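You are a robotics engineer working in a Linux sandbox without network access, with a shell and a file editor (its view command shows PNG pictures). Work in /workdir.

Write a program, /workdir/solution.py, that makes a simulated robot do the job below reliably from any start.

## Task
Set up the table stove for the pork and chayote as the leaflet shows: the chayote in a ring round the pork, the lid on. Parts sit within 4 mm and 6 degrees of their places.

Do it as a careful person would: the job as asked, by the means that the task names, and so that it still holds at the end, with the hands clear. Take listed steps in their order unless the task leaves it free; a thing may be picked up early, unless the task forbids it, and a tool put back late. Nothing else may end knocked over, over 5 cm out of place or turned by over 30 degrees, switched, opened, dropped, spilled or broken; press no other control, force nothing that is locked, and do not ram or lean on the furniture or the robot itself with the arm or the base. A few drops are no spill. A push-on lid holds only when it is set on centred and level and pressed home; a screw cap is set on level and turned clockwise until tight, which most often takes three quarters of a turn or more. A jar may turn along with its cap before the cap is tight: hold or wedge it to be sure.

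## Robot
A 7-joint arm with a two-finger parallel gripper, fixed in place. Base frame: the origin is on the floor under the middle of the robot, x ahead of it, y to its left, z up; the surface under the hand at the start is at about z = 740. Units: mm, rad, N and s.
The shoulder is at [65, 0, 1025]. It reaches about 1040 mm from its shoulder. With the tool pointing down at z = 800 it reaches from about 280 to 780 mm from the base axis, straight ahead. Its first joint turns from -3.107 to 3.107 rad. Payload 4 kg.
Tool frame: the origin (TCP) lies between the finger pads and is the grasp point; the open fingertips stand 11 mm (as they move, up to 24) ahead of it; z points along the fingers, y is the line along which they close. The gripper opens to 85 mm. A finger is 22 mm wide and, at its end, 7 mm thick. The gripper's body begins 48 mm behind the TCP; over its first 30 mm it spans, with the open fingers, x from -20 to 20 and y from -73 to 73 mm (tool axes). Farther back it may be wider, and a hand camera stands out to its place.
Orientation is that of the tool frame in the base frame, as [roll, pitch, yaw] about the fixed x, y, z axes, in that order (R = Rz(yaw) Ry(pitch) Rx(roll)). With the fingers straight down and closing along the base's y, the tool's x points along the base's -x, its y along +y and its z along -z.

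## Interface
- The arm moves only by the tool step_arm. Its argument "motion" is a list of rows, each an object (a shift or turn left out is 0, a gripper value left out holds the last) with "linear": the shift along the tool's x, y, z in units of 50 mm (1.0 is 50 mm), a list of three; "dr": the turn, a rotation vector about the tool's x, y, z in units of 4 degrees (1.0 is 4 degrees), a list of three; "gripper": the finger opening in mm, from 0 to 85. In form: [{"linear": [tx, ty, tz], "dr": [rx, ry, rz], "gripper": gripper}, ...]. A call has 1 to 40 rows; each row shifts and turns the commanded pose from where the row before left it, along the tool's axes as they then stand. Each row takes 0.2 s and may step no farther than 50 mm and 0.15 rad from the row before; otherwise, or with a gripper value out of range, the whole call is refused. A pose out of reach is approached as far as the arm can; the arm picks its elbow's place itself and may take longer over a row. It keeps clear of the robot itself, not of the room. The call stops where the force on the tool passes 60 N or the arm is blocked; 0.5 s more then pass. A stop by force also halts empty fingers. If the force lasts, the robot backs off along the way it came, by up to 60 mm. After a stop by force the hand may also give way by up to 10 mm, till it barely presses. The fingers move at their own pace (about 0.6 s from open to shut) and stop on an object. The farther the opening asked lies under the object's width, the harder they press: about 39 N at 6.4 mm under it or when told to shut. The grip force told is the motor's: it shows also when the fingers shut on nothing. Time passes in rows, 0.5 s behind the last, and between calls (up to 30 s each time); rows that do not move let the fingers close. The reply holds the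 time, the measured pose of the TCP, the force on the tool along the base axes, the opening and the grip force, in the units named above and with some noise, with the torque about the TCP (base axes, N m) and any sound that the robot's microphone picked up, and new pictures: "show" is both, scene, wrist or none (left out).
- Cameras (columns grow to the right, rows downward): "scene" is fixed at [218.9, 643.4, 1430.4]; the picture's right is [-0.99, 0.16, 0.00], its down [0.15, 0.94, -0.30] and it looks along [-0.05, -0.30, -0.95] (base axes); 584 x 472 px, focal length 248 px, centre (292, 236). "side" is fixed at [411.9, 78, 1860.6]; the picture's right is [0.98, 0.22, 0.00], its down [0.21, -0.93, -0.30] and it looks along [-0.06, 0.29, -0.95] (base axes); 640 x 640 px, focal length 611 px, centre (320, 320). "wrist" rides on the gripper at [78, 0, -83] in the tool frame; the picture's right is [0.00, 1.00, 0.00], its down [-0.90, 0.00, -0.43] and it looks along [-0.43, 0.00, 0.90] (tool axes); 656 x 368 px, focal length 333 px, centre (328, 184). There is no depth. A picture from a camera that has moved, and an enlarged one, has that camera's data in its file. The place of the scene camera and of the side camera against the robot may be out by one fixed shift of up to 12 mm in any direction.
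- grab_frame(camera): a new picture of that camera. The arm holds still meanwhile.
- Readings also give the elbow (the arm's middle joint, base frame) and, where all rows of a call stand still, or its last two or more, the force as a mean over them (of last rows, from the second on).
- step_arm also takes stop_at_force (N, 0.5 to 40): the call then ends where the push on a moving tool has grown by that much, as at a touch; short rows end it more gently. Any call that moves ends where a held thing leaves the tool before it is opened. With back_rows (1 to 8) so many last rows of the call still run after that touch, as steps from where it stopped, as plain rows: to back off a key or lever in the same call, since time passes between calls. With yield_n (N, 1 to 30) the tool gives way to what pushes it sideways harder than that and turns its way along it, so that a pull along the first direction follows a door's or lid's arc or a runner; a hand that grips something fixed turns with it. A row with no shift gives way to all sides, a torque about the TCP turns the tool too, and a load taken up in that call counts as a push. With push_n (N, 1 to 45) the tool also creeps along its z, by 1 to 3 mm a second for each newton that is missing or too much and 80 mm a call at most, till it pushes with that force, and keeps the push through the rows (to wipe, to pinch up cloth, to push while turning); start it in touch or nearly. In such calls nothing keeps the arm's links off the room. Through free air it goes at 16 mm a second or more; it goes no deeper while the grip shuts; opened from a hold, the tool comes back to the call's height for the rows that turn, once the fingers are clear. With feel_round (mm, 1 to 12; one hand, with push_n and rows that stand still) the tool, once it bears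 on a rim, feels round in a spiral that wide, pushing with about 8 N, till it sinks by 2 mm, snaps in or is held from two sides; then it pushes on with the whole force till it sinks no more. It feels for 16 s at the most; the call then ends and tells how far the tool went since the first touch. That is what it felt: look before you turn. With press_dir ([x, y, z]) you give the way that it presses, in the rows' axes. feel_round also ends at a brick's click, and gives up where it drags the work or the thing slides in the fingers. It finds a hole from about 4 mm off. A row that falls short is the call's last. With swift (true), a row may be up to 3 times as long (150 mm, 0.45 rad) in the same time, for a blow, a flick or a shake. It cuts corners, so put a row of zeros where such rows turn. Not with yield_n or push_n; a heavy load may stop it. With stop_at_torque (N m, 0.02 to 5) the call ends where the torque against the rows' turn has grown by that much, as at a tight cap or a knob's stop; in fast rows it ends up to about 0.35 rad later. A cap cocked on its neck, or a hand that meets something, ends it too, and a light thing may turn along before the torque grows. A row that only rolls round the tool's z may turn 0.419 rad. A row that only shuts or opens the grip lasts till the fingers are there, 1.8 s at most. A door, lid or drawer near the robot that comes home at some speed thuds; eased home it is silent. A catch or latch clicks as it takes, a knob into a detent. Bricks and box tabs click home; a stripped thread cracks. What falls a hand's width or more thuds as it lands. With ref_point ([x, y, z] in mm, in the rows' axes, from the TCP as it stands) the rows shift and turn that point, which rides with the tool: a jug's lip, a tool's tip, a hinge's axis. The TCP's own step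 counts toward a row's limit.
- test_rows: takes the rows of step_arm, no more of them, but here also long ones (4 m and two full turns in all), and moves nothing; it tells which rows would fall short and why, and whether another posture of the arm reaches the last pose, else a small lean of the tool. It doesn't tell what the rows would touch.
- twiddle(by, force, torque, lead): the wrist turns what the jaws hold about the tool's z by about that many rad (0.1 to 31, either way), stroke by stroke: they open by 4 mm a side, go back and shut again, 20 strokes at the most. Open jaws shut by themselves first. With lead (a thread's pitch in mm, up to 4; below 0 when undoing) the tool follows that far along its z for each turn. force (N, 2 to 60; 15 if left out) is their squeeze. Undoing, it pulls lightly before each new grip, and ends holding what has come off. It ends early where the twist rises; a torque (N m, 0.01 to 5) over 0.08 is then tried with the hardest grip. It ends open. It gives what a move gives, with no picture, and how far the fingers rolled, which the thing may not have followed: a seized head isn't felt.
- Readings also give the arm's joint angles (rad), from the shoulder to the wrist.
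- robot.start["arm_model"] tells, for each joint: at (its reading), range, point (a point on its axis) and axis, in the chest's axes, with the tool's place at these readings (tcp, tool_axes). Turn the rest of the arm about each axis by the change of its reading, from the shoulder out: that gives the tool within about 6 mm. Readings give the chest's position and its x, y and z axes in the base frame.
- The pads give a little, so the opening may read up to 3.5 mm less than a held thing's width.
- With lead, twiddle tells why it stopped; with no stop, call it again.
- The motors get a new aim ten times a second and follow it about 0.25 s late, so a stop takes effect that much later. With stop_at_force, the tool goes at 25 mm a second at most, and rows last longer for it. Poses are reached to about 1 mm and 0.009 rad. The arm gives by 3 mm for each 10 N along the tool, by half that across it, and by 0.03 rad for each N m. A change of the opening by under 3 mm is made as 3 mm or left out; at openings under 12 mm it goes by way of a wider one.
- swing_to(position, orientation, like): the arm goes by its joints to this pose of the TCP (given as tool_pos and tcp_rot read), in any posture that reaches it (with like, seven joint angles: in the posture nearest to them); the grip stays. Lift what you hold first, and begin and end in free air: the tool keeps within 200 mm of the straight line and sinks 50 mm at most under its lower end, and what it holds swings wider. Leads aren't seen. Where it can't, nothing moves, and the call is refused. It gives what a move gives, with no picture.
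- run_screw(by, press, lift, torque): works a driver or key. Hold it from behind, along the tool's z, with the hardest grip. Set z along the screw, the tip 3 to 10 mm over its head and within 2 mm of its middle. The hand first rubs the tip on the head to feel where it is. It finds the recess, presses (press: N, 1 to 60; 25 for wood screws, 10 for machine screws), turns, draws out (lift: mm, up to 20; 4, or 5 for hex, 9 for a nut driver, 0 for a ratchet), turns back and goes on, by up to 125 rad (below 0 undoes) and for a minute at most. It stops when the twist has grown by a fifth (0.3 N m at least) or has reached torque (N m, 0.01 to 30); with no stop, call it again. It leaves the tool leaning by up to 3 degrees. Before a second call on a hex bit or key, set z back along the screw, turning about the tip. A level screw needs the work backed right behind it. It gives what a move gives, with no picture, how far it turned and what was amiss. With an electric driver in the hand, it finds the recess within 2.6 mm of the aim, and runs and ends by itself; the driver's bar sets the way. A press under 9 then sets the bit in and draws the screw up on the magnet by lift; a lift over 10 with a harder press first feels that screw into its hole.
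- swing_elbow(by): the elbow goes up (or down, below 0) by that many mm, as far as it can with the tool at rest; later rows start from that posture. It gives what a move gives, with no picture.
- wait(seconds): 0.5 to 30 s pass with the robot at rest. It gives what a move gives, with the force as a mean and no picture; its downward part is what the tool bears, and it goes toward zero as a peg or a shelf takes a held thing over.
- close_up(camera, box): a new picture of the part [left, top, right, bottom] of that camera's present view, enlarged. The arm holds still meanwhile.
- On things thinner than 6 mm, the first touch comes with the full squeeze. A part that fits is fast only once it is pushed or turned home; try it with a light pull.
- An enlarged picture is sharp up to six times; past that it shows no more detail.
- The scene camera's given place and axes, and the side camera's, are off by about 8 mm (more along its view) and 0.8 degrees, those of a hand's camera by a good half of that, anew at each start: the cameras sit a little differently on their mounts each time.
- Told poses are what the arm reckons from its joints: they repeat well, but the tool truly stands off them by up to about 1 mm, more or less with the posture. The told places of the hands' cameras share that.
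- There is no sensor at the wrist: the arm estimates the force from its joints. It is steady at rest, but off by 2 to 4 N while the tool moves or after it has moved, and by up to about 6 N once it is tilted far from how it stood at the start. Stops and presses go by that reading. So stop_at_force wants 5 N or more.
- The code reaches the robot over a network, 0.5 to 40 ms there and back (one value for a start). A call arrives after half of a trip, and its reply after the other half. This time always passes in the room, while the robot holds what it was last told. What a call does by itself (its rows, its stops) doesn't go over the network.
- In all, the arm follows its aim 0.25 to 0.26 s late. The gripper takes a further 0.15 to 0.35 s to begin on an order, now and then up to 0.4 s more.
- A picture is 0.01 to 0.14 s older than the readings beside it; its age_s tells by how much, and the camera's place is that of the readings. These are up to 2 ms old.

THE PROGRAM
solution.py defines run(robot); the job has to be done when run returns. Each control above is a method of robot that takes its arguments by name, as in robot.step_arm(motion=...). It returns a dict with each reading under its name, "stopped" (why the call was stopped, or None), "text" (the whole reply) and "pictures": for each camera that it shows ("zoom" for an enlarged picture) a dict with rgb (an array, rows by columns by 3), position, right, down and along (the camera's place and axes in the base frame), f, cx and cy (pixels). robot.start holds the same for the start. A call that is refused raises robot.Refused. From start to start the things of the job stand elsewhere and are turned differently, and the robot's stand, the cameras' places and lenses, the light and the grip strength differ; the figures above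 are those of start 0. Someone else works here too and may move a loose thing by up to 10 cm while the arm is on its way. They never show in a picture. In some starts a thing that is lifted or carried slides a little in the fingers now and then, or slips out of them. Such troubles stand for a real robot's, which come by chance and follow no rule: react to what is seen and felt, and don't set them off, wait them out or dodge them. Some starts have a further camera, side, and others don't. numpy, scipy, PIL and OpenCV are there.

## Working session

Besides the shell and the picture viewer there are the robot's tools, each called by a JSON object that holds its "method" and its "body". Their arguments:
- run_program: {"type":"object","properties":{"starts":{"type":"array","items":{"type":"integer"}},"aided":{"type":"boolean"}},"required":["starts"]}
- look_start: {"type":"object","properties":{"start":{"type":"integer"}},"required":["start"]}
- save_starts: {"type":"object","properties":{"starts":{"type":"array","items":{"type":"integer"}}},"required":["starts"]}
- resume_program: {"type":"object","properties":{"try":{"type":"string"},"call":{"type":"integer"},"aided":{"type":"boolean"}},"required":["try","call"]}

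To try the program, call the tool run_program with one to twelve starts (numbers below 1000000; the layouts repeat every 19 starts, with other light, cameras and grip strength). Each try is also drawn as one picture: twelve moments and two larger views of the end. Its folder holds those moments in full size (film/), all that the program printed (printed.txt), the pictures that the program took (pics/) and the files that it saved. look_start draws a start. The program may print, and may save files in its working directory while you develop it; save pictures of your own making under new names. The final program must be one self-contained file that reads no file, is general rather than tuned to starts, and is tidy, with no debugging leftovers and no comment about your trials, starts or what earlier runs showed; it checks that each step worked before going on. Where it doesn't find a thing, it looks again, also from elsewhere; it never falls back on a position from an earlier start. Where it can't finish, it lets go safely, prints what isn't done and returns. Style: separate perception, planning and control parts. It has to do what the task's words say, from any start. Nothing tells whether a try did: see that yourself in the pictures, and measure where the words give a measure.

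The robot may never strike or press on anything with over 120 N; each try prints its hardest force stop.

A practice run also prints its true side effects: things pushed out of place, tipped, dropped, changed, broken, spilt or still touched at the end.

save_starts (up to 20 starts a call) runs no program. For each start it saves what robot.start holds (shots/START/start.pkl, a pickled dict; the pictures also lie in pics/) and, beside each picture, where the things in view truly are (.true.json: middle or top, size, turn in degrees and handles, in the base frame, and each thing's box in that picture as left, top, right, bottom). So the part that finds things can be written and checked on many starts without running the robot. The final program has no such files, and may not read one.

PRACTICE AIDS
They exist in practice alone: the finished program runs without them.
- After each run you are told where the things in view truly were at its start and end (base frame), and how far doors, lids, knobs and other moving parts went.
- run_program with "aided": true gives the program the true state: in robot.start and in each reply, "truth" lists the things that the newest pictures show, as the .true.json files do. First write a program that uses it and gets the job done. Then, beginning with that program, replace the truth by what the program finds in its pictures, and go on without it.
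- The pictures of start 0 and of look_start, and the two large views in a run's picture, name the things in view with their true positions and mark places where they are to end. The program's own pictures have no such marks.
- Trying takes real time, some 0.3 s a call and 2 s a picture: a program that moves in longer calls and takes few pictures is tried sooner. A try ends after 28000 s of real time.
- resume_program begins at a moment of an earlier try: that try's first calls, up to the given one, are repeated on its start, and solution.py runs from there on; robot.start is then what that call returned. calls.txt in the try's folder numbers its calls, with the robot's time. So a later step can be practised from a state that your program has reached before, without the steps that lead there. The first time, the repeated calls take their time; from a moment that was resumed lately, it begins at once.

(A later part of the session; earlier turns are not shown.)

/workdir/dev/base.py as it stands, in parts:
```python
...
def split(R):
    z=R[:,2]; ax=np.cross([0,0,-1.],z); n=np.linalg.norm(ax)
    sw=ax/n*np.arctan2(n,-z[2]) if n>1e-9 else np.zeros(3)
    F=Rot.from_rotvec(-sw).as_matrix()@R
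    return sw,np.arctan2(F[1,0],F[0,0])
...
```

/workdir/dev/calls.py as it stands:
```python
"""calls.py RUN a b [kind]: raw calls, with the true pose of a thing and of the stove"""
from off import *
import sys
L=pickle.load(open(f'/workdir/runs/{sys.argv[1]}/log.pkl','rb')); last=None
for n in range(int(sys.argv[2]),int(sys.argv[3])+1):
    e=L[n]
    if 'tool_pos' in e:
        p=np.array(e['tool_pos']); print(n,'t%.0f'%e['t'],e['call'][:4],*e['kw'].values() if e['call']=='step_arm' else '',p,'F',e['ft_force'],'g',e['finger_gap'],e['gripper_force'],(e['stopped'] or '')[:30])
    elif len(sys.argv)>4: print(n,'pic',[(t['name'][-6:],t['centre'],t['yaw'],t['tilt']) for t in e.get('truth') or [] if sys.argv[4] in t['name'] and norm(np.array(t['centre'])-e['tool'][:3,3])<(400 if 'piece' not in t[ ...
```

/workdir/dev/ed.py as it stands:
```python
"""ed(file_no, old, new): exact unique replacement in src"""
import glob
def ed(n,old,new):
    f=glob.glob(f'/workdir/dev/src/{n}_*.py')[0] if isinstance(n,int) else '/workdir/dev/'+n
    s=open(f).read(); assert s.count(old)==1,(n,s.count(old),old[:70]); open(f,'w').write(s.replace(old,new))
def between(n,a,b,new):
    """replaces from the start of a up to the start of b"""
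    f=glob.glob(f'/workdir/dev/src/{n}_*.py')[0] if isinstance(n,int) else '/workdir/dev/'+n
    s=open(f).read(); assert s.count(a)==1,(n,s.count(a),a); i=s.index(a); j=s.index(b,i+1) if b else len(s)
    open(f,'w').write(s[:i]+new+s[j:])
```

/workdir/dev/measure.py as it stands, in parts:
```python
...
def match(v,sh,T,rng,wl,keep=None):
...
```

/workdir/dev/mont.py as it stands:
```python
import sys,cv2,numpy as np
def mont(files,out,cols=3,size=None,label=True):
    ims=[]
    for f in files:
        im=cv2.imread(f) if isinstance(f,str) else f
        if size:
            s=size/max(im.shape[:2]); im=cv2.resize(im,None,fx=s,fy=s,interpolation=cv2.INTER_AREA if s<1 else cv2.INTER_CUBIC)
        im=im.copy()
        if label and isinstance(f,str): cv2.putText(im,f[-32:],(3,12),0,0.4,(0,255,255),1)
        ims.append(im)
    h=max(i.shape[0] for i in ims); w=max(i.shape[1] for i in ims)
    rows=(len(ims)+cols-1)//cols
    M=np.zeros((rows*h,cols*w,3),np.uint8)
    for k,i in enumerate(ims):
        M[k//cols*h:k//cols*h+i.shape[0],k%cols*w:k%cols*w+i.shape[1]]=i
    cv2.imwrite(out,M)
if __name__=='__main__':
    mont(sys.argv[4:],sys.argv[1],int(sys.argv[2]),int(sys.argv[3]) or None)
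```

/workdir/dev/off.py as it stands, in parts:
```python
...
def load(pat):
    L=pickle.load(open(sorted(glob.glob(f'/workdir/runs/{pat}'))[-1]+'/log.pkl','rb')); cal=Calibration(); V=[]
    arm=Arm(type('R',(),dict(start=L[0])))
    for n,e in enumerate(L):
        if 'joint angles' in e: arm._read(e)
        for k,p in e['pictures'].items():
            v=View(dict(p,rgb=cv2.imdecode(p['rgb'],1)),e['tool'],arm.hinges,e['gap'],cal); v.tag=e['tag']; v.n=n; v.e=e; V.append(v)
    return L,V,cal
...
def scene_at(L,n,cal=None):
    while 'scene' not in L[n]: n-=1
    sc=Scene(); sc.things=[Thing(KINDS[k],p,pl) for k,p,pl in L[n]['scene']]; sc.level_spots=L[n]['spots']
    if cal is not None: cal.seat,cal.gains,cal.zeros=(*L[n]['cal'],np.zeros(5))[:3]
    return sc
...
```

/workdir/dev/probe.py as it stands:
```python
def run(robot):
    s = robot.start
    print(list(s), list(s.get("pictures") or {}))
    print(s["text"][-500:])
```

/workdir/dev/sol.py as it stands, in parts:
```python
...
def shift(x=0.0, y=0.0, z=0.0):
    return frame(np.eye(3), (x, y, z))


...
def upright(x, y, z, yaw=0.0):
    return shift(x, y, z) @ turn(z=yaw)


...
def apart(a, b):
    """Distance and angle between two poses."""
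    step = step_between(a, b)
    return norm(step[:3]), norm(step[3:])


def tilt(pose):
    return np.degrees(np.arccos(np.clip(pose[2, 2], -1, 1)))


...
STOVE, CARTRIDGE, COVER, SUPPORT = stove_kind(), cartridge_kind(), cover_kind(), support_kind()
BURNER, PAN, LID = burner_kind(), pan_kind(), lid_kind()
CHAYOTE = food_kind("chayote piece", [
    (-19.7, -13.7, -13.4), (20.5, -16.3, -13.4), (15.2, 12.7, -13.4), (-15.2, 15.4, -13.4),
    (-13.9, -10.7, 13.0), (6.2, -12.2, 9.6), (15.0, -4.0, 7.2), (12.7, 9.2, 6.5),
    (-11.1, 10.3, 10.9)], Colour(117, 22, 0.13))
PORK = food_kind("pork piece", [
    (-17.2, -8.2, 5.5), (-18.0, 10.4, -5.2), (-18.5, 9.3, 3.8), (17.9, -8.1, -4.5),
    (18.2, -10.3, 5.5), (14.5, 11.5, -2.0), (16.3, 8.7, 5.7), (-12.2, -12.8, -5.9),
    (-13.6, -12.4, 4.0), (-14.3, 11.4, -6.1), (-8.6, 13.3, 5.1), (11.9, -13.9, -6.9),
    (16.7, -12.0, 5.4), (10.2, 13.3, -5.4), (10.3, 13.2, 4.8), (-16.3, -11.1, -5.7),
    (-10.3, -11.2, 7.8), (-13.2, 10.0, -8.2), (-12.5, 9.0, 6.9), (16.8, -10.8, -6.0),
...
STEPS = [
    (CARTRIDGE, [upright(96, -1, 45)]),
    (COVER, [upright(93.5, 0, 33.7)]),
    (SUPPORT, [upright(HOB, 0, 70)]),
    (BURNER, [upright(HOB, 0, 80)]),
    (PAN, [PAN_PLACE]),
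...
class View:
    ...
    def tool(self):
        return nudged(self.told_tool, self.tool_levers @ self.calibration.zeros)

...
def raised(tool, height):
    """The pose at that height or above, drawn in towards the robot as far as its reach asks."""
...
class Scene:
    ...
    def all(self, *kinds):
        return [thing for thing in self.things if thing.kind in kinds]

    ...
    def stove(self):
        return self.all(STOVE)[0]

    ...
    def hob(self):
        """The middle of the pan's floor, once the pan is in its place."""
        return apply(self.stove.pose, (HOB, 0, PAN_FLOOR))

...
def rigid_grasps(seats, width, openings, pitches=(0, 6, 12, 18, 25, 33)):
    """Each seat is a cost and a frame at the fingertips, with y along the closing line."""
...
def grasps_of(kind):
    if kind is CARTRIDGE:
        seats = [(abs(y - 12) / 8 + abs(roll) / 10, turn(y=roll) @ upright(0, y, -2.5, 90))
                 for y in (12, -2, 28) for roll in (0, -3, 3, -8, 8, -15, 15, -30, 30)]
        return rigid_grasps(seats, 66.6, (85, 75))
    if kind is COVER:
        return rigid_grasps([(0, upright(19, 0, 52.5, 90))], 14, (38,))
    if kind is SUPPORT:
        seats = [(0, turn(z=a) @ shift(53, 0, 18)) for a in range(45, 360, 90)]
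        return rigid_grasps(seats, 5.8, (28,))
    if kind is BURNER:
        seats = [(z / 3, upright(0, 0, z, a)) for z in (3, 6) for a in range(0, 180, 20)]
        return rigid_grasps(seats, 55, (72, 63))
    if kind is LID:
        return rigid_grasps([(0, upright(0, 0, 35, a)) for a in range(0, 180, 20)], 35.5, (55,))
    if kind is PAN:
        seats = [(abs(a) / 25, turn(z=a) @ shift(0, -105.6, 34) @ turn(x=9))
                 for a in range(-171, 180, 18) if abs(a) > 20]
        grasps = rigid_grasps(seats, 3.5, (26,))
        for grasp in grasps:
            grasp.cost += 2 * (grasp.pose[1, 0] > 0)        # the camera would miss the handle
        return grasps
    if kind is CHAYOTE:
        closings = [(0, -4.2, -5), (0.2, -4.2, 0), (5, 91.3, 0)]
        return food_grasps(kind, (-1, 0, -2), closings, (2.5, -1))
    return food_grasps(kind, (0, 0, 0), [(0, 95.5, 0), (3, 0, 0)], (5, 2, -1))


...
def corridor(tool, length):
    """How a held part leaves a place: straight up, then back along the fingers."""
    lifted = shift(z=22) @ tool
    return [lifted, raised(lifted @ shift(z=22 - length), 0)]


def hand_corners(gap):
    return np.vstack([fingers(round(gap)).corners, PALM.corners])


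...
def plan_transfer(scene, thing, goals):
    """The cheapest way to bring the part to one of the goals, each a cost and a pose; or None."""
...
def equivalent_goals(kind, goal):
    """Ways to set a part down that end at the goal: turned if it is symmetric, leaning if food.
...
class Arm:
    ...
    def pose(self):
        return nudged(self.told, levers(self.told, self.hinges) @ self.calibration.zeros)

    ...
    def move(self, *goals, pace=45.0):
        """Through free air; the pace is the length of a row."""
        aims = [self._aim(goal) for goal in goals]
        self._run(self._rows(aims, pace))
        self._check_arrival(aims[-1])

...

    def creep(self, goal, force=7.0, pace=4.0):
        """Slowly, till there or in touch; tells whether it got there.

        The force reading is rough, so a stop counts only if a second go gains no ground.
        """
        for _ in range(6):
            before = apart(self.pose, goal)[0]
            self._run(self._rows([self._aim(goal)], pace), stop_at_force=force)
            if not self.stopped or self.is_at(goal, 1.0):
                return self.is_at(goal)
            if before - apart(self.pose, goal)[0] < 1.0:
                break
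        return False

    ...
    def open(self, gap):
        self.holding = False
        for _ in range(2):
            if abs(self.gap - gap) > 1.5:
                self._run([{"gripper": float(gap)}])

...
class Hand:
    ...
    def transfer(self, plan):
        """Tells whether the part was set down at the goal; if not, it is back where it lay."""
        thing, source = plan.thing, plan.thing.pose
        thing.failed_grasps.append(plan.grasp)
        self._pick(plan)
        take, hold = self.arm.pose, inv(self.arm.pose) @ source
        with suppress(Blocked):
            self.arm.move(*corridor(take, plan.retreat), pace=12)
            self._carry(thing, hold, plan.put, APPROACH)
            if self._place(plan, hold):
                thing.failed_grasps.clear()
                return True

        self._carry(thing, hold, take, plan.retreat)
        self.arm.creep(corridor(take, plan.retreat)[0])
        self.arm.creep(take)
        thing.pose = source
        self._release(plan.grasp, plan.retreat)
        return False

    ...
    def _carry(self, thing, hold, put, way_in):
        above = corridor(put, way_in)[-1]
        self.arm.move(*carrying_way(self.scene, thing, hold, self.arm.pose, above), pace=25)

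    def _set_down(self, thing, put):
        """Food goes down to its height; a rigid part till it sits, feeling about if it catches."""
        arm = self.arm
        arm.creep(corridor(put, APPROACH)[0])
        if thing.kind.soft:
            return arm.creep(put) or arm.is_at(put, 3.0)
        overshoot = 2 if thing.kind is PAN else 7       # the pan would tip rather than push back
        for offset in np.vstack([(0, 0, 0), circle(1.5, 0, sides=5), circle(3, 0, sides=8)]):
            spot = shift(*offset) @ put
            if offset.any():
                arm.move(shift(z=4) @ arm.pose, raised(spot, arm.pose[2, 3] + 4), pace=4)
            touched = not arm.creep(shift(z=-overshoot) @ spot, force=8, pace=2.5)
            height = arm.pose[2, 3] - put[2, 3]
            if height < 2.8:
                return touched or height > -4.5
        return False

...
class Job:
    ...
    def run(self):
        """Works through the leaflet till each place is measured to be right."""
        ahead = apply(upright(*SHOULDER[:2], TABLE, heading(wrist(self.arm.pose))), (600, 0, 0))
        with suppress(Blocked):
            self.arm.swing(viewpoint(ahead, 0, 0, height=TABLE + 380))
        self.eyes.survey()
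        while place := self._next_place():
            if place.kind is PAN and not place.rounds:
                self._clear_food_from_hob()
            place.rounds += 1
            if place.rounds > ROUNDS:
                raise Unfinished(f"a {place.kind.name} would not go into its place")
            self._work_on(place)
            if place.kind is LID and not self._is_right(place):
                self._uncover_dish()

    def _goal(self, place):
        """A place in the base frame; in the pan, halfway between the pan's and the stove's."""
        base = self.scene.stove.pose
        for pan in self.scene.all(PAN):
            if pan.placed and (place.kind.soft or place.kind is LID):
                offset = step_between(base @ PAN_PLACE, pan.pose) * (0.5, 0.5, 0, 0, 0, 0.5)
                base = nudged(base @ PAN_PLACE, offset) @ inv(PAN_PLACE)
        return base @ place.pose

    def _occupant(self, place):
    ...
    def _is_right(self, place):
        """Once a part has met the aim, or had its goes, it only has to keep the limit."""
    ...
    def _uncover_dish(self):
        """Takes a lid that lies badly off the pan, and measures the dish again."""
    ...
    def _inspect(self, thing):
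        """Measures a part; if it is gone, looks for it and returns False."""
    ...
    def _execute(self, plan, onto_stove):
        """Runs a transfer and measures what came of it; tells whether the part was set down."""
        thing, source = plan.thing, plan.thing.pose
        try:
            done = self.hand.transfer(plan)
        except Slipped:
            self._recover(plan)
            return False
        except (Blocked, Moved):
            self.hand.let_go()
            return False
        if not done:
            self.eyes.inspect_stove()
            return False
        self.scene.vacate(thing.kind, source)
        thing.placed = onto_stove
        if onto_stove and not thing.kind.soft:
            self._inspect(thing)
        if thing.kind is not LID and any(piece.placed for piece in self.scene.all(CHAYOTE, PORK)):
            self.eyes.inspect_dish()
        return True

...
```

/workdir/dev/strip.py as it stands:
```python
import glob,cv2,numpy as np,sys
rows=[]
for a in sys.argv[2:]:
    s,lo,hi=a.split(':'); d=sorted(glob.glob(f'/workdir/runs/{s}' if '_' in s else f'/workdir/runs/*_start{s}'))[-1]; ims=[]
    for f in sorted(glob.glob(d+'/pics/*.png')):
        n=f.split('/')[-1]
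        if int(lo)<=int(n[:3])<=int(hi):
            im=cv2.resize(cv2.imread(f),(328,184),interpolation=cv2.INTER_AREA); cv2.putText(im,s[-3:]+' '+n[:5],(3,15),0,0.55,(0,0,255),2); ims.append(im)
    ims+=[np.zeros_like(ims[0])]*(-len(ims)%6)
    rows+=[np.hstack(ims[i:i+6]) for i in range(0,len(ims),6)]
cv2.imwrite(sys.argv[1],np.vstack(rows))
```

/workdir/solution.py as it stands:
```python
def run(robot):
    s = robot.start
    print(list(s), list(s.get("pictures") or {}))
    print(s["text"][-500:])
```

{"method": "resume_program", "body": {"try": "023_start129", "call": 212}}

```text
start 129: the program ran to its end; ended at 410 s after 0 calls; force stops 0; side effects: none; picture: runs/032_start129/film.png
truly, at the start (base frame, mm): table stove middle [553.0, 51.0, 784.0], turned -92.0 degrees; gas cartridge middle [350.0, 312.0, 783.0], turned -92.0 degrees; cartridge cover middle [336.0, -451.0, 780.0], turned 29.0 degrees; stove pan support middle [361.0, -215.0, 771.0], turned -90.0 degrees; brass burner head middle [480.0, -428.0, 758.0], turned 172.0 degrees; small deep pan middle [584.0, 469.0, 781.0], turned 173.0 degrees; raw chayote piece middle [376.0, 178.0, 764.0], turned 0.0 degrees; raw chayote piece middle [312.0, 178.0, 764.0], turned 8.0 degrees; raw chayote piece middle [376.0, 129.0, 764.0], turned -8.0 degrees; raw chayote piece middle [246.0, -93.0, 753.0], turned -94.0 degrees; raw chayote piece middle [376.0, 80.0, 764.0], turned 8.0 degrees; raw chayote piece middle [304.0, 104.0, 764.0], turned 112.0 degrees; raw chayote piece middle [376.0, 31.0, 764.0], turned 0.0 degrees; raw chayote piece middle [265.0, 35.0, 759.0], turned -83.0 degrees; pork collar piece middle [376.0, -18.0, 759.0], turned -8.0 degrees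; pork collar piece middle [312.0, -18.0, 759.0], turned 0.0 degrees
truly, at the end (base frame, mm): table stove middle [553.0, 51.0, 784.0], turned -92.0 degrees; cartridge cover middle [557.0, -43.0, 806.0], turned -92.0 degrees; stove pan support middle [562.0, 100.0, 831.0], turned -2.0 degrees; brass burner head middle [480.0, -428.0, 758.0], turned 172.0 degrees; small deep pan middle [584.0, 469.0, 781.0], turned 173.0 degrees; raw chayote piece middle [376.0, 178.0, 764.0], turned 0.0 degrees; raw chayote piece middle [312.0, 178.0, 764.0], turned 8.0 degrees; raw chayote piece middle [376.0, 129.0, 764.0], turned -8.0 degrees; raw chayote piece middle [246.0, -93.0, 753.0], turned -94.0 degrees; raw chayote piece middle [376.0, 80.0, 764.0], turned 8.0 degrees; raw chayote piece middle [304.0, 104.0, 764.0], turned 112.0 degrees; raw chayote piece middle [376.0, 31.0, 764.0], turned 0.0 degrees; raw chayote piece middle [265.0, 35.0, 759.0], turned -83.0 degrees; pork collar piece middle [376.0, -18.0, 759.0], turned -8.0 degrees; pork collar piece middle [312.0, -18.0, 759.0], turned 0.0 degrees; pork collar piece middle [343.0, -92.0, 759.0], turned -89.0 degrees
['stopped', 'text', 't', 'tool_pos', 'tcp_rot', 'ft_force', 'ft_torque', 'finger_gap', 'gripper_force', 'joint angles', 'elbow', 'chest position', 'chest axes', 'pictures', 'arm_model'] []
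t: 409.5
tool_pos: [341.9, -495.3, 1030.0]
tcp_rot: [-2.633, -0.26, -0.937]
ft_force: [-1.4, -0.4, -1.2]
ft_torque: [0.38, -0.14, -0.06]
finger_gap: 16.1
gripper_force: 0.1
joint angles: [-1.342, 0.6, 0.017, 1.23, -0.592, 1.347, 0.632]
elbow: [108.9, -233.0, 1372.0]
chest position: [-0.2, 0.1, 1025.1]
chest axes: [[1.0, 0.0, 0.0], [0.0, 1.0, 0.0], [0.0, 0.0, 1.0]]
```

{"method": "resume_program", "body": {"try": "023_start129", "call": 225}}

```text
start 129: the program ran to its end; ended at 439 s after 0 calls; force stops 0; side effects: stove burner is still touched; picture: runs/033_start129/film.png
truly, at the start (base frame, mm): table stove middle [553.0, 51.0, 784.0], turned -92.0 degrees; gas cartridge middle [350.0, 312.0, 783.0], turned -92.0 degrees; cartridge cover middle [336.0, -451.0, 780.0], turned 29.0 degrees; stove pan support middle [361.0, -215.0, 771.0], turned -90.0 degrees; brass burner head middle [480.0, -428.0, 758.0], turned 172.0 degrees; small deep pan middle [584.0, 469.0, 781.0], turned 173.0 degrees; raw chayote piece middle [376.0, 178.0, 764.0], turned 0.0 degrees; raw chayote piece middle [312.0, 178.0, 764.0], turned 8.0 degrees; raw chayote piece middle [376.0, 129.0, 764.0], turned -8.0 degrees; raw chayote piece middle [246.0, -93.0, 753.0], turned -94.0 degrees; raw chayote piece middle [376.0, 80.0, 764.0], turned 8.0 degrees; raw chayote piece middle [304.0, 104.0, 764.0], turned 112.0 degrees; raw chayote piece middle [376.0, 31.0, 764.0], turned 0.0 degrees; raw chayote piece middle [265.0, 35.0, 759.0], turned -83.0 degrees; pork collar piece middle [376.0, -18.0, 759.0], turned -8.0 degrees; pork collar piece middle [312.0, -18.0, 759.0], turned 0.0 degrees
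truly, at the end (base frame, mm): table stove middle [553.0, 51.0, 784.0], turned -92.0 degrees; gas cartridge middle [558.0, -45.0, 785.0], turned -92.0 degrees; cartridge cover middle [557.0, -43.0, 806.0], turned -92.0 degrees; stove pan support middle [562.0, 100.0, 831.0], turned -2.0 degrees; brass burner head middle [562.0, 100.0, 828.0], turned -125.0 degrees; small deep pan middle [584.0, 469.0, 781.0], turned 173.0 degrees; raw chayote piece middle [376.0, 178.0, 764.0], turned 0.0 degrees; raw chayote piece middle [312.0, 178.0, 764.0], turned 8.0 degrees; raw chayote piece middle [376.0, 129.0, 764.0], turned -8.0 degrees; raw chayote piece middle [246.0, -93.0, 753.0], turned -94.0 degrees; raw chayote piece middle [376.0, 80.0, 764.0], turned 8.0 degrees; raw chayote piece middle [304.0, 104.0, 764.0], turned 112.0 degrees; raw chayote piece middle [376.0, 31.0, 764.0], turned 0.0 degrees; raw chayote piece middle [265.0, 35.0, 759.0], turned -83.0 degrees; pork collar piece middle [376.0, -18.0, 759.0], turned -8.0 degrees; pork collar piece middle [312.0, -18.0, 759.0], turned 0.0 degrees
['stopped', 'text', 't', 'tool_pos', 'tcp_rot', 'ft_force', 'ft_torque', 'finger_gap', 'gripper_force', 'joint angles', 'elbow', "joints allow a turn about the tool's z of", 'chest position', 'chest axes', 'stopped in row 12', 'pictures', 'arm_model'] []
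37]
ft_force: [-1.3, -0.3, 0.0]
ft_torque: [0.06, -0.1, -0.06]
finger_gap: 54.9
gripper_force: 28.2
joint angles: [0.12, 0.693, -0.117, 1.552, 0.091, 0.904, -0.031]
elbow: [326.9, 27.0, 1349.0]
joints allow a turn about the tool's z of: [3.84, -3.84]
chest position: [-0.2, 0.1, 1025.1]
chest axes: [[1.0, 0.0, 0.0], [0.0, 1.0, 0.0], [0.0, 0.0, 1.0]]
stopped in row 12: the force on the tool changed by as much as was asked; the commanded pose now lies on the row's line, as far along as the tool got
```

{"method": "resume_program", "body": {"try": "023_start129", "call": 226}}

```text
start 129: the program ran to its end; ended at 440 s after 0 calls; force stops 0; side effects: stove burner is still touched; picture: runs/034_start129/film.png
truly, at the start (base frame, mm): table stove middle [553.0, 51.0, 784.0], turned -92.0 degrees; gas cartridge middle [350.0, 312.0, 783.0], turned -92.0 degrees; cartridge cover middle [336.0, -451.0, 780.0], turned 29.0 degrees; stove pan support middle [361.0, -215.0, 771.0], turned -90.0 degrees; brass burner head middle [480.0, -428.0, 758.0], turned 172.0 degrees; small deep pan middle [584.0, 469.0, 781.0], turned 173.0 degrees; raw chayote piece middle [376.0, 178.0, 764.0], turned 0.0 degrees; raw chayote piece middle [312.0, 178.0, 764.0], turned 8.0 degrees; raw chayote piece middle [376.0, 129.0, 764.0], turned -8.0 degrees; raw chayote piece middle [246.0, -93.0, 753.0], turned -94.0 degrees; raw chayote piece middle [376.0, 80.0, 764.0], turned 8.0 degrees; raw chayote piece middle [304.0, 104.0, 764.0], turned 112.0 degrees; raw chayote piece middle [376.0, 31.0, 764.0], turned 0.0 degrees; raw chayote piece middle [265.0, 35.0, 759.0], turned -83.0 degrees; pork collar piece middle [376.0, -18.0, 759.0], turned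 -8.0 degrees; pork collar piece middle [312.0, -18.0, 759.0], turned 0.0 degrees
truly, at the end (base frame, mm): table stove middle [553.0, 51.0, 784.0], turned -92.0 degrees; gas cartridge middle [558.0, -45.0, 785.0], turned -92.0 degrees; cartridge cover middle [557.0, -43.0, 806.0], turned -92.0 degrees; stove pan support middle [562.0, 100.0, 831.0], turned -2.0 degrees; brass burner head middle [562.0, 100.0, 828.0], turned -125.0 degrees; small deep pan middle [584.0, 469.0, 781.0], turned 173.0 degrees; raw chayote piece middle [376.0, 178.0, 764.0], turned 0.0 degrees; raw chayote piece middle [312.0, 178.0, 764.0], turned 8.0 degrees; raw chayote piece middle [376.0, 129.0, 764.0], turned -8.0 degrees; raw chayote piece middle [246.0, -93.0, 753.0], turned -94.0 degrees; raw chayote piece middle [376.0, 80.0, 764.0], turned 8.0 degrees; raw chayote piece middle [304.0, 104.0, 764.0], turned 112.0 degrees; raw chayote piece middle [376.0, 31.0, 764.0], turned 0.0 degrees; raw chayote piece middle [265.0, 35.0, 759.0], turned -83.0 degrees; pork collar piece middle [376.0, -18.0, 759.0], turned -8.0 degrees; pork collar piece middle [312.0, -18.0, 759.0], turned 0.0 degrees
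['stopped', 'text', 't', 'tool_pos', 'tcp_rot', 'ft_force', 'ft_torque', 'finger_gap', 'gripper_force', 'joint angles', 'elbow', "joints allow a turn about the tool's z of", 'chest position', 'chest axes', 'stopped in row 4', 'pictures', 'arm_model'] []
237]
ft_force: [-1.1, -0.8, -0.2]
ft_torque: [0.2, -0.04, -0.1]
finger_gap: 54.9
gripper_force: 28.2
joint angles: [0.122, 0.693, -0.117, 1.55, 0.091, 0.904, -0.031]
elbow: [326.9, 27.0, 1349.0]
joints allow a turn about the tool's z of: [3.84, -3.84]
chest position: [-0.2, 0.1, 1025.1]
chest axes: [[1.0, 0.0, 0.0], [0.0, 1.0, 0.0], [0.0, 0.0, 1.0]]
stopped in row 4: the force on the tool changed by as much as was asked; the commanded pose now lies on the row's line, as far along as the tool got
```

```bash
cd /workdir; cp dev/final_023.py solution.py
```

```text
(no output)
```

```bash
cd /workdir; cp dev/probe.py solution.py
```

```text
(no output)
```

{"method": "resume_program", "body": {"try": "023_start129", "call": 227}}

```text
start 129: the program ran to its end; ended at 442 s after 0 calls; force stops 0; side effects: none; picture: runs/035_start129/film.png
truly, at the start (base frame, mm): table stove middle [553.0, 51.0, 784.0], turned -92.0 degrees; gas cartridge middle [350.0, 312.0, 783.0], turned -92.0 degrees; cartridge cover middle [336.0, -451.0, 780.0], turned 29.0 degrees; stove pan support middle [361.0, -215.0, 771.0], turned -90.0 degrees; brass burner head middle [480.0, -428.0, 758.0], turned 172.0 degrees; small deep pan middle [584.0, 469.0, 781.0], turned 173.0 degrees; raw chayote piece middle [376.0, 178.0, 764.0], turned 0.0 degrees; raw chayote piece middle [312.0, 178.0, 764.0], turned 8.0 degrees; raw chayote piece middle [376.0, 129.0, 764.0], turned -8.0 degrees; raw chayote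 piece middle [246.0, -93.0, 753.0], turned -94.0 degrees; raw chayote piece middle [376.0, 80.0, 764.0], turned 8.0 degrees; raw chayote piece middle [304.0, 104.0, 764.0], turned 112.0 degrees; raw chayote piece middle [376.0, 31.0, 764.0], turned 0.0 degrees; raw chayote piece middle [265.0, 35.0, 759.0], turned -83.0 degrees; pork collar piece middle [376.0, -18.0, 759.0], turned -8.0 degrees; pork collar piece middle [312.0, -18.0, 759.0], turned 0.0 degrees
truly, at the end (base frame, mm): table stove middle [553.0, 51.0, 784.0], turned -92.0 degrees; gas cartridge middle [558.0, -45.0, 785.0], turned -92.0 degrees; cartridge cover middle [557.0, -43.0, 806.0], turned -92.0 degrees; stove pan support middle [562.0, 100.0, 831.0], turned -2.0 degrees; brass burner head middle [562.0, 100.0, 828.0], turned -125.0 degrees; small deep pan middle [584.0, 469.0, 781.0], turned 173.0 degrees; raw chayote piece middle [376.0, 178.0, 764.0], turned 0.0 degrees; raw chayote piece middle [312.0, 178.0, 764.0], turned 8.0 degrees; raw chayote piece middle [376.0, 129.0, 764.0], turned -8.0 degrees; raw chayote piece middle [246.0, -93.0, 753.0], turned -94.0 degrees; raw chayote piece middle [376.0, 80.0, 764.0], turned 8.0 degrees; raw chayote piece middle [304.0, 104.0, 764.0], turned 112.0 degrees; raw chayote piece middle [376.0, 31.0, 764.0], turned 0.0 degrees; raw chayote piece middle [265.0, 35.0, 759.0], turned -83.0 degrees; pork collar piece middle [376.0, -18.0, 759.0], turned -8.0 degrees; pork collar piece middle [312.0, -18.0, 759.0], turned 0.0 degrees
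['stopped', 'text', 't', 'tool_pos', 'tcp_rot', 'ft_force', 'mean force', 'ft_torque', 'finger_gap', 'gripper_force', 'joint angles', 'elbow', "joints allow a turn about the tool's z of", 'chest position', 'chest axes', 'pictures', 'arm_model'] []
t: 441.9
tool_pos: [562.9, 100.5, 845.5]
tcp_rot: [-3.138, 0.0, 0.237]
ft_force: [-0.9, -0.6, -0.4]
mean force: [-0.97, -0.62, -0.3]
ft_torque: [0.21, -0.05, -0.08]
finger_gap: 60.8
gripper_force: 0.0
joint angles: [0.12, 0.693, -0.117, 1.55, 0.091, 0.904, -0.031]
elbow: [327.1, 27.0, 1349.2]
joints allow a turn about the tool's z of: [3.84, -3.84]
chest position: [-0.2, 0.1, 1025.1]
chest axes: [[1.0, 0.0, 0.0], [0.0, 1.0, 0.0], [0.0, 0.0, 1.0]]
```

```bash
cd /workdir; cp dev/final_023.py solution.py
```

```text
(no output)
```

```bash
cd /workdir; cp dev/probe.py solution.py
```

```text
(no output)
```

{"method": "resume_program", "body": {"try": "023_start129", "call": 228}}

```text
start 129: the program ran to its end; ended at 444 s after 0 calls; force stops 0; side effects: none; picture: runs/036_start129/film.png
truly, at the start (base frame, mm): table stove middle [553.0, 51.0, 784.0], turned -92.0 degrees; gas cartridge middle [350.0, 312.0, 783.0], turned -92.0 degrees; cartridge cover middle [336.0, -451.0, 780.0], turned 29.0 degrees; stove pan support middle [361.0, -215.0, 771.0], turned -90.0 degrees; brass burner head middle [480.0, -428.0, 758.0], turned 172.0 degrees; small deep pan middle [584.0, 469.0, 781.0], turned 173.0 degrees; raw chayote piece middle [376.0, 178.0, 764.0], turned 0.0 degrees; raw chayote piece middle [312.0, 178.0, 764.0], turned 8.0 degrees; raw chayote piece middle [376.0, 129.0, 764.0], turned -8.0 degrees; raw chayote piece middle [246.0, -93.0, 753.0], turned -94.0 degrees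; raw chayote piece middle [376.0, 80.0, 764.0], turned 8.0 degrees; raw chayote piece middle [304.0, 104.0, 764.0], turned 112.0 degrees; raw chayote piece middle [376.0, 31.0, 764.0], turned 0.0 degrees; raw chayote piece middle [265.0, 35.0, 759.0], turned -83.0 degrees; pork collar piece middle [376.0, -18.0, 759.0], turned -8.0 degrees; pork collar piece middle [312.0, -18.0, 759.0], turned 0.0 degrees
truly, at the end (base frame, mm): table stove middle [553.0, 51.0, 784.0], turned -92.0 degrees; gas cartridge middle [558.0, -45.0, 785.0], turned -92.0 degrees; cartridge cover middle [557.0, -43.0, 806.0], turned -92.0 degrees; stove pan support middle [562.0, 100.0, 831.0], turned -2.0 degrees; brass burner head middle [562.0, 100.0, 828.0], turned -125.0 degrees; small deep pan middle [584.0, 469.0, 781.0], turned 173.0 degrees; raw chayote piece middle [376.0, 178.0, 764.0], turned 0.0 degrees; raw chayote piece middle [312.0, 178.0, 764.0], turned 8.0 degrees; raw chayote piece middle [376.0, 129.0, 764.0], turned -8.0 degrees; raw chayote piece middle [246.0, -93.0, 753.0], turned -94.0 degrees; raw chayote piece middle [376.0, 80.0, 764.0], turned 8.0 degrees; raw chayote piece middle [304.0, 104.0, 764.0], turned 112.0 degrees; raw chayote piece middle [376.0, 31.0, 764.0], turned 0.0 degrees; raw chayote piece middle [265.0, 35.0, 759.0], turned -83.0 degrees; pork collar piece middle [376.0, -18.0, 759.0], turned -8.0 degrees; pork collar piece middle [312.0, -18.0, 759.0], turned 0.0 degrees
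['stopped', 'text', 't', 'tool_pos', 'tcp_rot', 'ft_force', 'ft_torque', 'finger_gap', 'gripper_force', 'joint angles', 'elbow', "joints allow a turn about the tool's z of", 'chest position', 'chest axes', 'pictures', 'arm_model'] []
t: 443.6
tool_pos: [563.1, 100.2, 900.7]
tcp_rot: [-3.138, 0.0, 0.237]
ft_force: [-0.7, 0.3, -0.6]
ft_torque: [0.1, -0.08, -0.12]
finger_gap: 60.8
gripper_force: 0.1
joint angles: [0.117, 0.62, -0.124, 1.484, 0.08, 1.044, -0.021]
elbow: [302.9, 23.0, 1368.0]
joints allow a turn about the tool's z of: [3.84, -3.84]
chest position: [-0.2, 0.1, 1025.1]
chest axes: [[1.0, 0.0, 0.0], [0.0, 1.0, 0.0], [0.0, 0.0, 1.0]]
```

```bash
cd /workdir; cp dev/final_023.py solution.py
```

```text
(no output)
```

```bash
cd /workdir; awk '$1==81||$1==96||$1==140||$1==196||$1==197||($1>=212&&$1<=230)||$1==455 {printf "%s:%s ",$1,$2}' runs/023_start129/calls.txt; echo; for r in 026 033 036; do echo $r; awk '($1>=212&&$1<=230) {printf "%s:%s ",$1,$2}' runs/${r}_start129/calls.txt; echo; done; cd dev; python strip.py /tmp/s.png 023_start129:247:271; python - <<'E'
import glob,json
for n in ('247_zoom','251_wrist','254_wrist','258_wrist'):
    j=json.load(open(f'/workdir/runs/023_start129/pics/{n}.json')); print(n,j['position'],j['along'],j['down'])
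E
python calls.py 024_start129 185 197
```

```text
81:163.3 96:197.2 140:279.7 196:377.8 197:379.2 212:409.0 213:409.0 214:413.9 215:415.4 216:417.9 217:417.9 218:421.6 219:421.6 220:423.5 221:425.4 222:431.8 223:431.8 224:434.5 225:437.5 226:438.7 227:439.8 228:441.5 229:443.1 230:444.8 455:935.1 
026
212:409.0 213:409.0 214:413.9 215:415.4 216:417.9 217:417.9 218:421.6 219:421.6 220:423.5 221:425.4 222:431.8 223:431.8 224:434.5 225:437.5 226:438.7 227:439.8 228:441.5 229:443.1 230:444.8 
033
212:409.5 213:409.5 214:415.0 215:416.5 216:419.0 217:419.0 218:422.7 219:422.7 220:424.5 221:427.1 222:433.4 223:433.5 224:436.2 225:439.2 
036
212:409.0 213:409.0 214:413.9 215:415.4 216:417.9 217:417.9 218:421.6 219:421.6 220:423.5 221:425.4 222:431.8 223:431.8 224:434.5 225:439.2 226:440.4 227:441.9 228:443.6 
247_zoom [342.5, -564.9, 1119.4] [0.2266, 0.4284, -0.8747] [-0.7434, 0.6563, 0.1289]
251_wrist [530.2, -487.7, 912.2] [-0.2823, 0.3258, -0.9023] [-0.5845, 0.6874, 0.4311]
254_wrist [530.4, -488.0, 856.6] [-0.2785, 0.3326, -0.901] [-0.5864, 0.6841, 0.4337]
258_wrist [637.1, 116.3, 982.9] [-0.4174, -0.0968, -0.9035] [-0.8808, -0.2014, 0.4285]
185 t366 step 7 [ 343.1 -494.3 1029.6] F [-1.8, 1.6, -0.7] g 16.1 0.1 
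186 t373 swin [ 342.9 -493.9 1029. ] F [-0.7, 1.0, -1.3] g 16.1 0.1 
188 t378 step 7 [ 481.1 -427.7 1030.8] F [-0.6, 0.6, -0.7] g 16.1 0.1 
189 t380 step 1 [ 480.9 -428.  1030.9] F [-0.6, 0.6, -0.7] g 72.5 0.0 
190 t382 step 10 [ 481.6 -427.3  830.7] F [-1.8, 0.5, -1.6] g 72.5 0.1 
192 t386 step 15 7.0 [ 480.2 -426.9  775.9] F [-1.5, -0.5, 1.3] g 72.5 0.0 
194 t388 step 1 [ 480.2 -427.   776.1] F [-1.5, 0.9, -0.6] g 54.2 27.8 
195 t390 step 7 [ 479.6 -427.   830.8] F [-0.2, -0.1, -2.8] g 54.2 27.8 
196 t396 step 29 [562.4  99.9 904.2] F [-1.5, -0.1, -2.2] g 54.2 27.5 
```

View /tmp/s.png

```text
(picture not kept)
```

```bash
cd /workdir; cp dev/probe.py solution.py; awk '$1==116||$1==146||$1==200 {printf "%s:%s ",$1,$2}' runs/023_start129/calls.txt
```

```text
116:236.8 146:289.4 200:383.4 
```

{"method": "resume_program", "body": {"try": "026_start129", "call": 146}}

```text
start 129: the program ran to its end; ended at 290 s after 0 calls; force stops 0; side effects: none; picture: runs/037_start129/film.png
truly, at the start (base frame, mm): table stove middle [553.0, 51.0, 784.0], turned -92.0 degrees; gas cartridge middle [350.0, 312.0, 783.0], turned -92.0 degrees; cartridge cover middle [336.0, -451.0, 780.0], turned 29.0 degrees; stove pan support middle [361.0, -215.0, 771.0], turned -90.0 degrees; brass burner head middle [480.0, -428.0, 758.0], turned 172.0 degrees; small deep pan middle [584.0, 469.0, 781.0], turned 173.0 degrees; raw chayote piece middle [376.0, 178.0, 764.0], turned 0.0 degrees; raw chayote piece middle [312.0, 178.0, 764.0], turned 8.0 degrees; raw chayote piece middle [376.0, 129.0, 764.0], turned -8.0 degrees; raw chayote piece middle [246.0, -93.0, 753.0], turned -94.0 degrees; raw chayote piece middle [376.0, 80.0, 764.0],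 turned 8.0 degrees; raw chayote piece middle [304.0, 104.0, 764.0], turned 112.0 degrees; raw chayote piece middle [376.0, 31.0, 764.0], turned 0.0 degrees; raw chayote piece middle [265.0, 35.0, 759.0], turned -83.0 degrees; pork collar piece middle [376.0, -18.0, 759.0], turned -8.0 degrees; pork collar piece middle [312.0, -18.0, 759.0], turned 0.0 degrees
truly, at the end (base frame, mm): table stove middle [553.0, 51.0, 784.0], turned -92.0 degrees; gas cartridge middle [558.0, -45.0, 785.0], turned -92.0 degrees; cartridge cover middle [557.0, -43.0, 806.0], turned -92.0 degrees; stove pan support middle [361.0, -215.0, 771.0], turned -90.0 degrees; brass burner head middle [480.0, -428.0, 758.0], turned 172.0 degrees; small deep pan middle [584.0, 469.0, 781.0], turned 173.0 degrees; raw chayote piece middle [376.0, 178.0, 764.0], turned 0.0 degrees; raw chayote piece middle [312.0, 178.0, 764.0], turned 8.0 degrees; raw chayote piece middle [376.0, 129.0, 764.0], turned -8.0 degrees; raw chayote piece middle [246.0, -93.0, 753.0], turned -94.0 degrees; raw chayote piece middle [376.0, 80.0, 764.0], turned 8.0 degrees; raw chayote piece middle [304.0, 104.0, 764.0], turned 112.0 degrees; raw chayote piece middle [376.0, 31.0, 764.0], turned 0.0 degrees; raw chayote piece middle [265.0, 35.0, 759.0], turned -83.0 degrees; pork collar piece middle [376.0, -18.0, 759.0], turned -8.0 degrees; pork collar piece middle [312.0, -18.0, 759.0], turned 0.0 degrees
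['stopped', 'text', 't', 'tool_pos', 'tcp_rot', 'ft_force', 'ft_torque', 'finger_gap', 'gripper_force', 'joint angles', 'elbow', "joints allow a turn about the tool's z of", 'chest position', 'chest axes', 'pictures', 'arm_model'] []
t: 290.4
tool_pos: [555.7, -62.3, 904.7]
tcp_rot: [-3.141, -0.004, 3.105]
ft_force: [-1.5, 0.1, -2.2]
ft_torque: [0.19, -0.21, -0.11]
finger_gap: 24.5
gripper_force: 0.1
joint angles: [0.543, 0.89, 1.288, 1.557, -0.866, 1.363, -2.342]
elbow: [348.9, 162.0, 1285.0]
joints allow a turn about the tool's z of: [0.873, -6.283]
chest position: [-0.2, 0.1, 1025.1]
chest axes: [[1.0, 0.0, 0.0], [0.0, 1.0, 0.0], [0.0, 0.0, 1.0]]
```

```bash
cd /workdir; cp dev/final_023.py solution.py
```

```text
(no output)
```

```bash
cd /workdir/dev; python - <<'E'
import glob,pickle
for d in sorted(glob.glob('/workdir/runs/0[12]*/log.pkl')):
    if d.split('/')[-2]<'013': continue
    L=pickle.load(open(d,'rb')); last=None
    for n,e in enumerate(L):
        s=e.get('stops so far')
        if s and s!=last: print(d.split('/')[-2],n,e['tag'],e['call'],e['kw'] if e['call']=='step_arm' else '',e['tool_pos'],e['gap'],s,(e['stopped'] or '')[:70]); last=s
E
```

```text
019_start49 508 inspect_food step_arm {'motion': 7} [290.7, 531.0, 1052.2] 41.2 1 stopped in row 4: the arm was blocked (arm near the robot's body); the
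019_start51 360 inspect_food step_arm {'motion': 7} [276.7, 446.2, 1053.0] 30.8 1 stopped in row 3: the arm was blocked (arm near the robot's body); the
019_start51 650 inspect_food step_arm {'motion': 16} [194.1, 566.8, 1049.5] 41.6 2 stopped in row 15: the arm was blocked (arm near the robot's body); th
```

```bash
cd /workdir/dev; python - <<'E'
import glob,pickle,re,collections,numpy as np
R=collections.defaultdict(list)
for d in sorted(glob.glob('/workdir/runs/0[12]*/log.pkl')):
    if d.split('/')[-2]<'018': continue
    L=pickle.load(open(d,'rb')); kind=''
    for l in open(d[:-7]+'dev.txt'):
        if 'TRANSFER' in l: kind=l.split('TRANSFER ')[1].split(' cost')[0]
        m=re.match(r'#(\d+)\s+set_down \[(.*?)\]',l)
        if m and 'piece' not in kind:
            n=int(m[1]); dz=float(m[2].split()[2]); k=n
            while L[k-1]['kw'].get('stop_at_force')==8: k-=1
            R[kind].append((n-k+1,dz,L[k]['tool_pos'][2]-L[n]['tool_pos'][2]))
for k,v in R.items():
    v=np.array(v); print(k,len(v),'goes',np.bincount(v[:,0].astype(int)),'dz',np.percentile(v[:,1],[0,25,50,75,100]).round(1),'gain',np.percentile(v[:,2],[0,50,75,90,100]).round(1))
E
```

```text
gas cartridge 29 goes [ 0  0 29] dz [-0.5 -0.1  0.1  0.3  1. ] gain [-0.1  0.   0.   0.1  0.2]
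cartridge cover 29 goes [ 0  0 29] dz [-0.6  0.2  0.3  0.5  1.1] gain [-0.2  0.   0.   0.1  0.1]
pan support 28 goes [ 0  0 28] dz [0.2 0.5 0.7 0.8 1.5] gain [-0.3  0.   0.   0.1  0.2]
burner head 28 goes [ 0  0 27  1] dz [-0.2  0.2  0.3  0.5  1.4] gain [-0.1  0.   0.   0.1  6.1]
pan 33 goes [ 0 31  2] dz [-1.8 -1.1 -0.5 -0.1  0.9] gain [-0.2  0.   0.   0.   0. ]
lid 28 goes [ 0  0 28] dz [-0.6 -0.2  0.   0.3  1. ] gain [0.  0.  0.1 0.4 0.5]
```

```bash
cd /workdir/dev; cp -r src src_023; python - <<'E'
from ed import *
ed(4,'''        return rigid_grasps([(0, upright(19, 0, 52.5, 90))], 14, (38,))
''','''        by_sides = rigid_grasps([(0, upright(19, 0, 52.5, 90))], 14, (38,))
        return by_sides + rigid_grasps([(5, upright(19, 0, 52.5))], 50, (70,))
''')
ed(4,'''def hand_corners(gap):
''','''def threshold(scene, thing, tool, length):
    """The corridor's outer end; that of the cover lies beyond the pan that overhangs it."""
    end = corridor(tool, length)[-1]
    if thing.kind is COVER and any(norm(pan.origin - scene.hob) < 50 for pan in scene.all(PAN)):
        outward = tool[:2, 3] - scene.hob[:2]
        end = raised(shift(*outward * max(0.0, 210 / norm(outward) - 1)) @ end, 0)
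    return end


def hand_corners(gap):
''')
ed(5,'''            self.arm.move(*corridor(take, plan.retreat), pace=12)
''','''            self.arm.move(lifted, threshold(self.scene, thing, take, plan.retreat), pace=12)
''')
ed(5,'''        take, hold = self.arm.pose, inv(self.arm.pose) @ source
''','''        take, hold = self.arm.pose, inv(self.arm.pose) @ source
        lifted = corridor(take, plan.retreat)[0]
''')
ed(5,'''        self.arm.creep(corridor(take, plan.retreat)[0])
''','''        self.arm.creep(lifted)
''')
ed(5,'''        above = corridor(put, way_in)[-1]
''','''        above = threshold(self.scene, thing, put, way_in)
''')
ed(5,'''    def creep(self, goal, force=7.0, pace=4.0):
        """Slowly, till there or in touch; tells whether it got there.

        The force reading is rough, so a stop counts only if a second go gains no ground.
        """''','''    def creep(self, goal, force=7.0, pace=4.0, touch_zone=0.0):
        """Slowly, till there or in touch; tells whether it got there.

        The force reading is rough, so a stop counts only within the zone before the goal where a
        touch is due, or if a second go gains no ground.
        """''')
ed(5,'''            if before - apart(self.pose, goal)[0] < 1.0:
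''','''            if not touch_zone < apart(self.pose, goal)[0] < before - 1.0:
''')
ed(5,'''            touched = not arm.creep(shift(z=-overshoot) @ spot, force=8, pace=2.5)
''','''            touched = not arm.creep(shift(z=-overshoot) @ spot, force=8, pace=2.5,
                                    touch_zone=overshoot + 1.2)
''')
ed(6,'''                self._uncover_dish()

''','''                self._uncover_dish()
            if all(self._is_right(other) for other in self.places if other.kind is place.kind):
                self._review(place.kind)

    def _review(self, finished):
        """After a step, measures again the parts of other steps that nothing holds in place."""
        for thing in self.scene.all(COVER, LID):
            if thing.placed and thing.kind is not finished:
                self._inspect(thing)

''')
ed(6,'''        if thing.kind is not LID and any(piece.placed for piece in self.scene.all(CHAYOTE, PORK)):
''','''        covered = thing.kind is LID or any(lid.placed for lid in self.scene.all(LID))
        if not covered and any(piece.placed for piece in self.scene.all(CHAYOTE, PORK)):
''')
E
cat src/*.py > sol.py; awk 'length>100' sol.py
cat > c4.py <<'E'
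from off import *
import sys
seen=set()
for d in sorted(glob.glob('/workdir/runs/0[12]*/log.pkl'))[::-1]:
    r=d.split('/')[-2]; lay=int(r.split('start')[1])%19
    if r<'017' or lay in seen: continue
    L=pickle.load(open(d,'rb')); sc=scene_at(L,len(L)-1)
    if not all(t.placed for t in sc.things): continue
    seen.add(lay); g=sc.stove.pose@dict(STEPS)[COVER][0]; o=[]
    f=lambda p:'NONE' if p is None else 'w%d c%.0f l%.0f'%(p.grasp.width,p.cost,180-tilt(p.put))
    n=[n for n,e in enumerate(L) if 'scene' in e and any(k=='gas cartridge' and pl for k,p,pl in e['scene']) and any(k=='cartridge cover' and not pl and p[2,3]<765 for k,p,pl in e['scene'])][-1]
    s0=scene_at(L,n); o.append('first '+f(plan_transfer(s0,s0.all(COVER)[0],equivalent_goals(COVER,g))))
    c=sc.all(COVER)[0]
    for dx in (5,14,40):
        c.pose=g@shift(dx); o.append(f(plan_transfer(sc,c,equivalent_goals(COVER,g))))
    print(lay,' | '.join(o))
E
timeout 550 python c4.py
```

```text
3 first w14 c0 l0 | w50 c5 l0 | w50 c5 l0 | w50 c5 l0
15 first w14 c4 l0 | w50 c5 l0 | w50 c5 l0 | w50 c5 l0
8 first w14 c1 l0 | w50 c7 l0 | w50 c7 l0 | w50 c7 l0
16 first w14 c0 l0 | w50 c6 l0 | w50 c6 l0 | w50 c6 l0
9 first w14 c0 l0 | w50 c5 l0 | w50 c5 l0 | w50 c5 l0
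7 first w14 c1 l0 | w50 c5 l0 | w50 c5 l0 | w50 c5 l0
6 first w14 c0 l0 | w50 c5 l0 | w50 c5 l0 | w50 c5 l0
5 first w14 c0 l0 | w50 c5 l0 | w50 c5 l0 | w50 c5 l0
4 first w14 c0 l0 | w50 c5 l0 | w50 c5 l0 | w50 c5 l0
2 first w14 c3 l6 | w50 c5 l0 | w50 c5 l0 | w50 c6 l0
1 first w14 c0 l0 | w50 c6 l0 | w50 c6 l0 | w50 c6 l0
0 first w14 c0 l0 | w50 c5 l0 | w50 c5 l0 | w50 c5 l0
18 first w14 c2 l6 | w50 c5 l0 | w50 c5 l0 | w50 c5 l0
17 first w14 c0 l0 | w50 c5 l0 | w50 c5 l0 | w50 c5 l0
13 first w14 c1 l0 | w50 c5 l0 | w50 c5 l0 | w50 c5 l0
12 first w14 c2 l0 | w50 c5 l0 | w50 c5 l0 | w50 c5 l0
11 first w14 c0 l0 | w50 c6 l0 | w50 c6 l0 | w50 c6 l0
14 first w14 c1 l0 | w50 c6 l0 | w50 c6 l0 | w50 c6 l0
10 first w14 c0 l0 | w50 c5 l0 | w50 c5 l0 | w50 c5 l0
```

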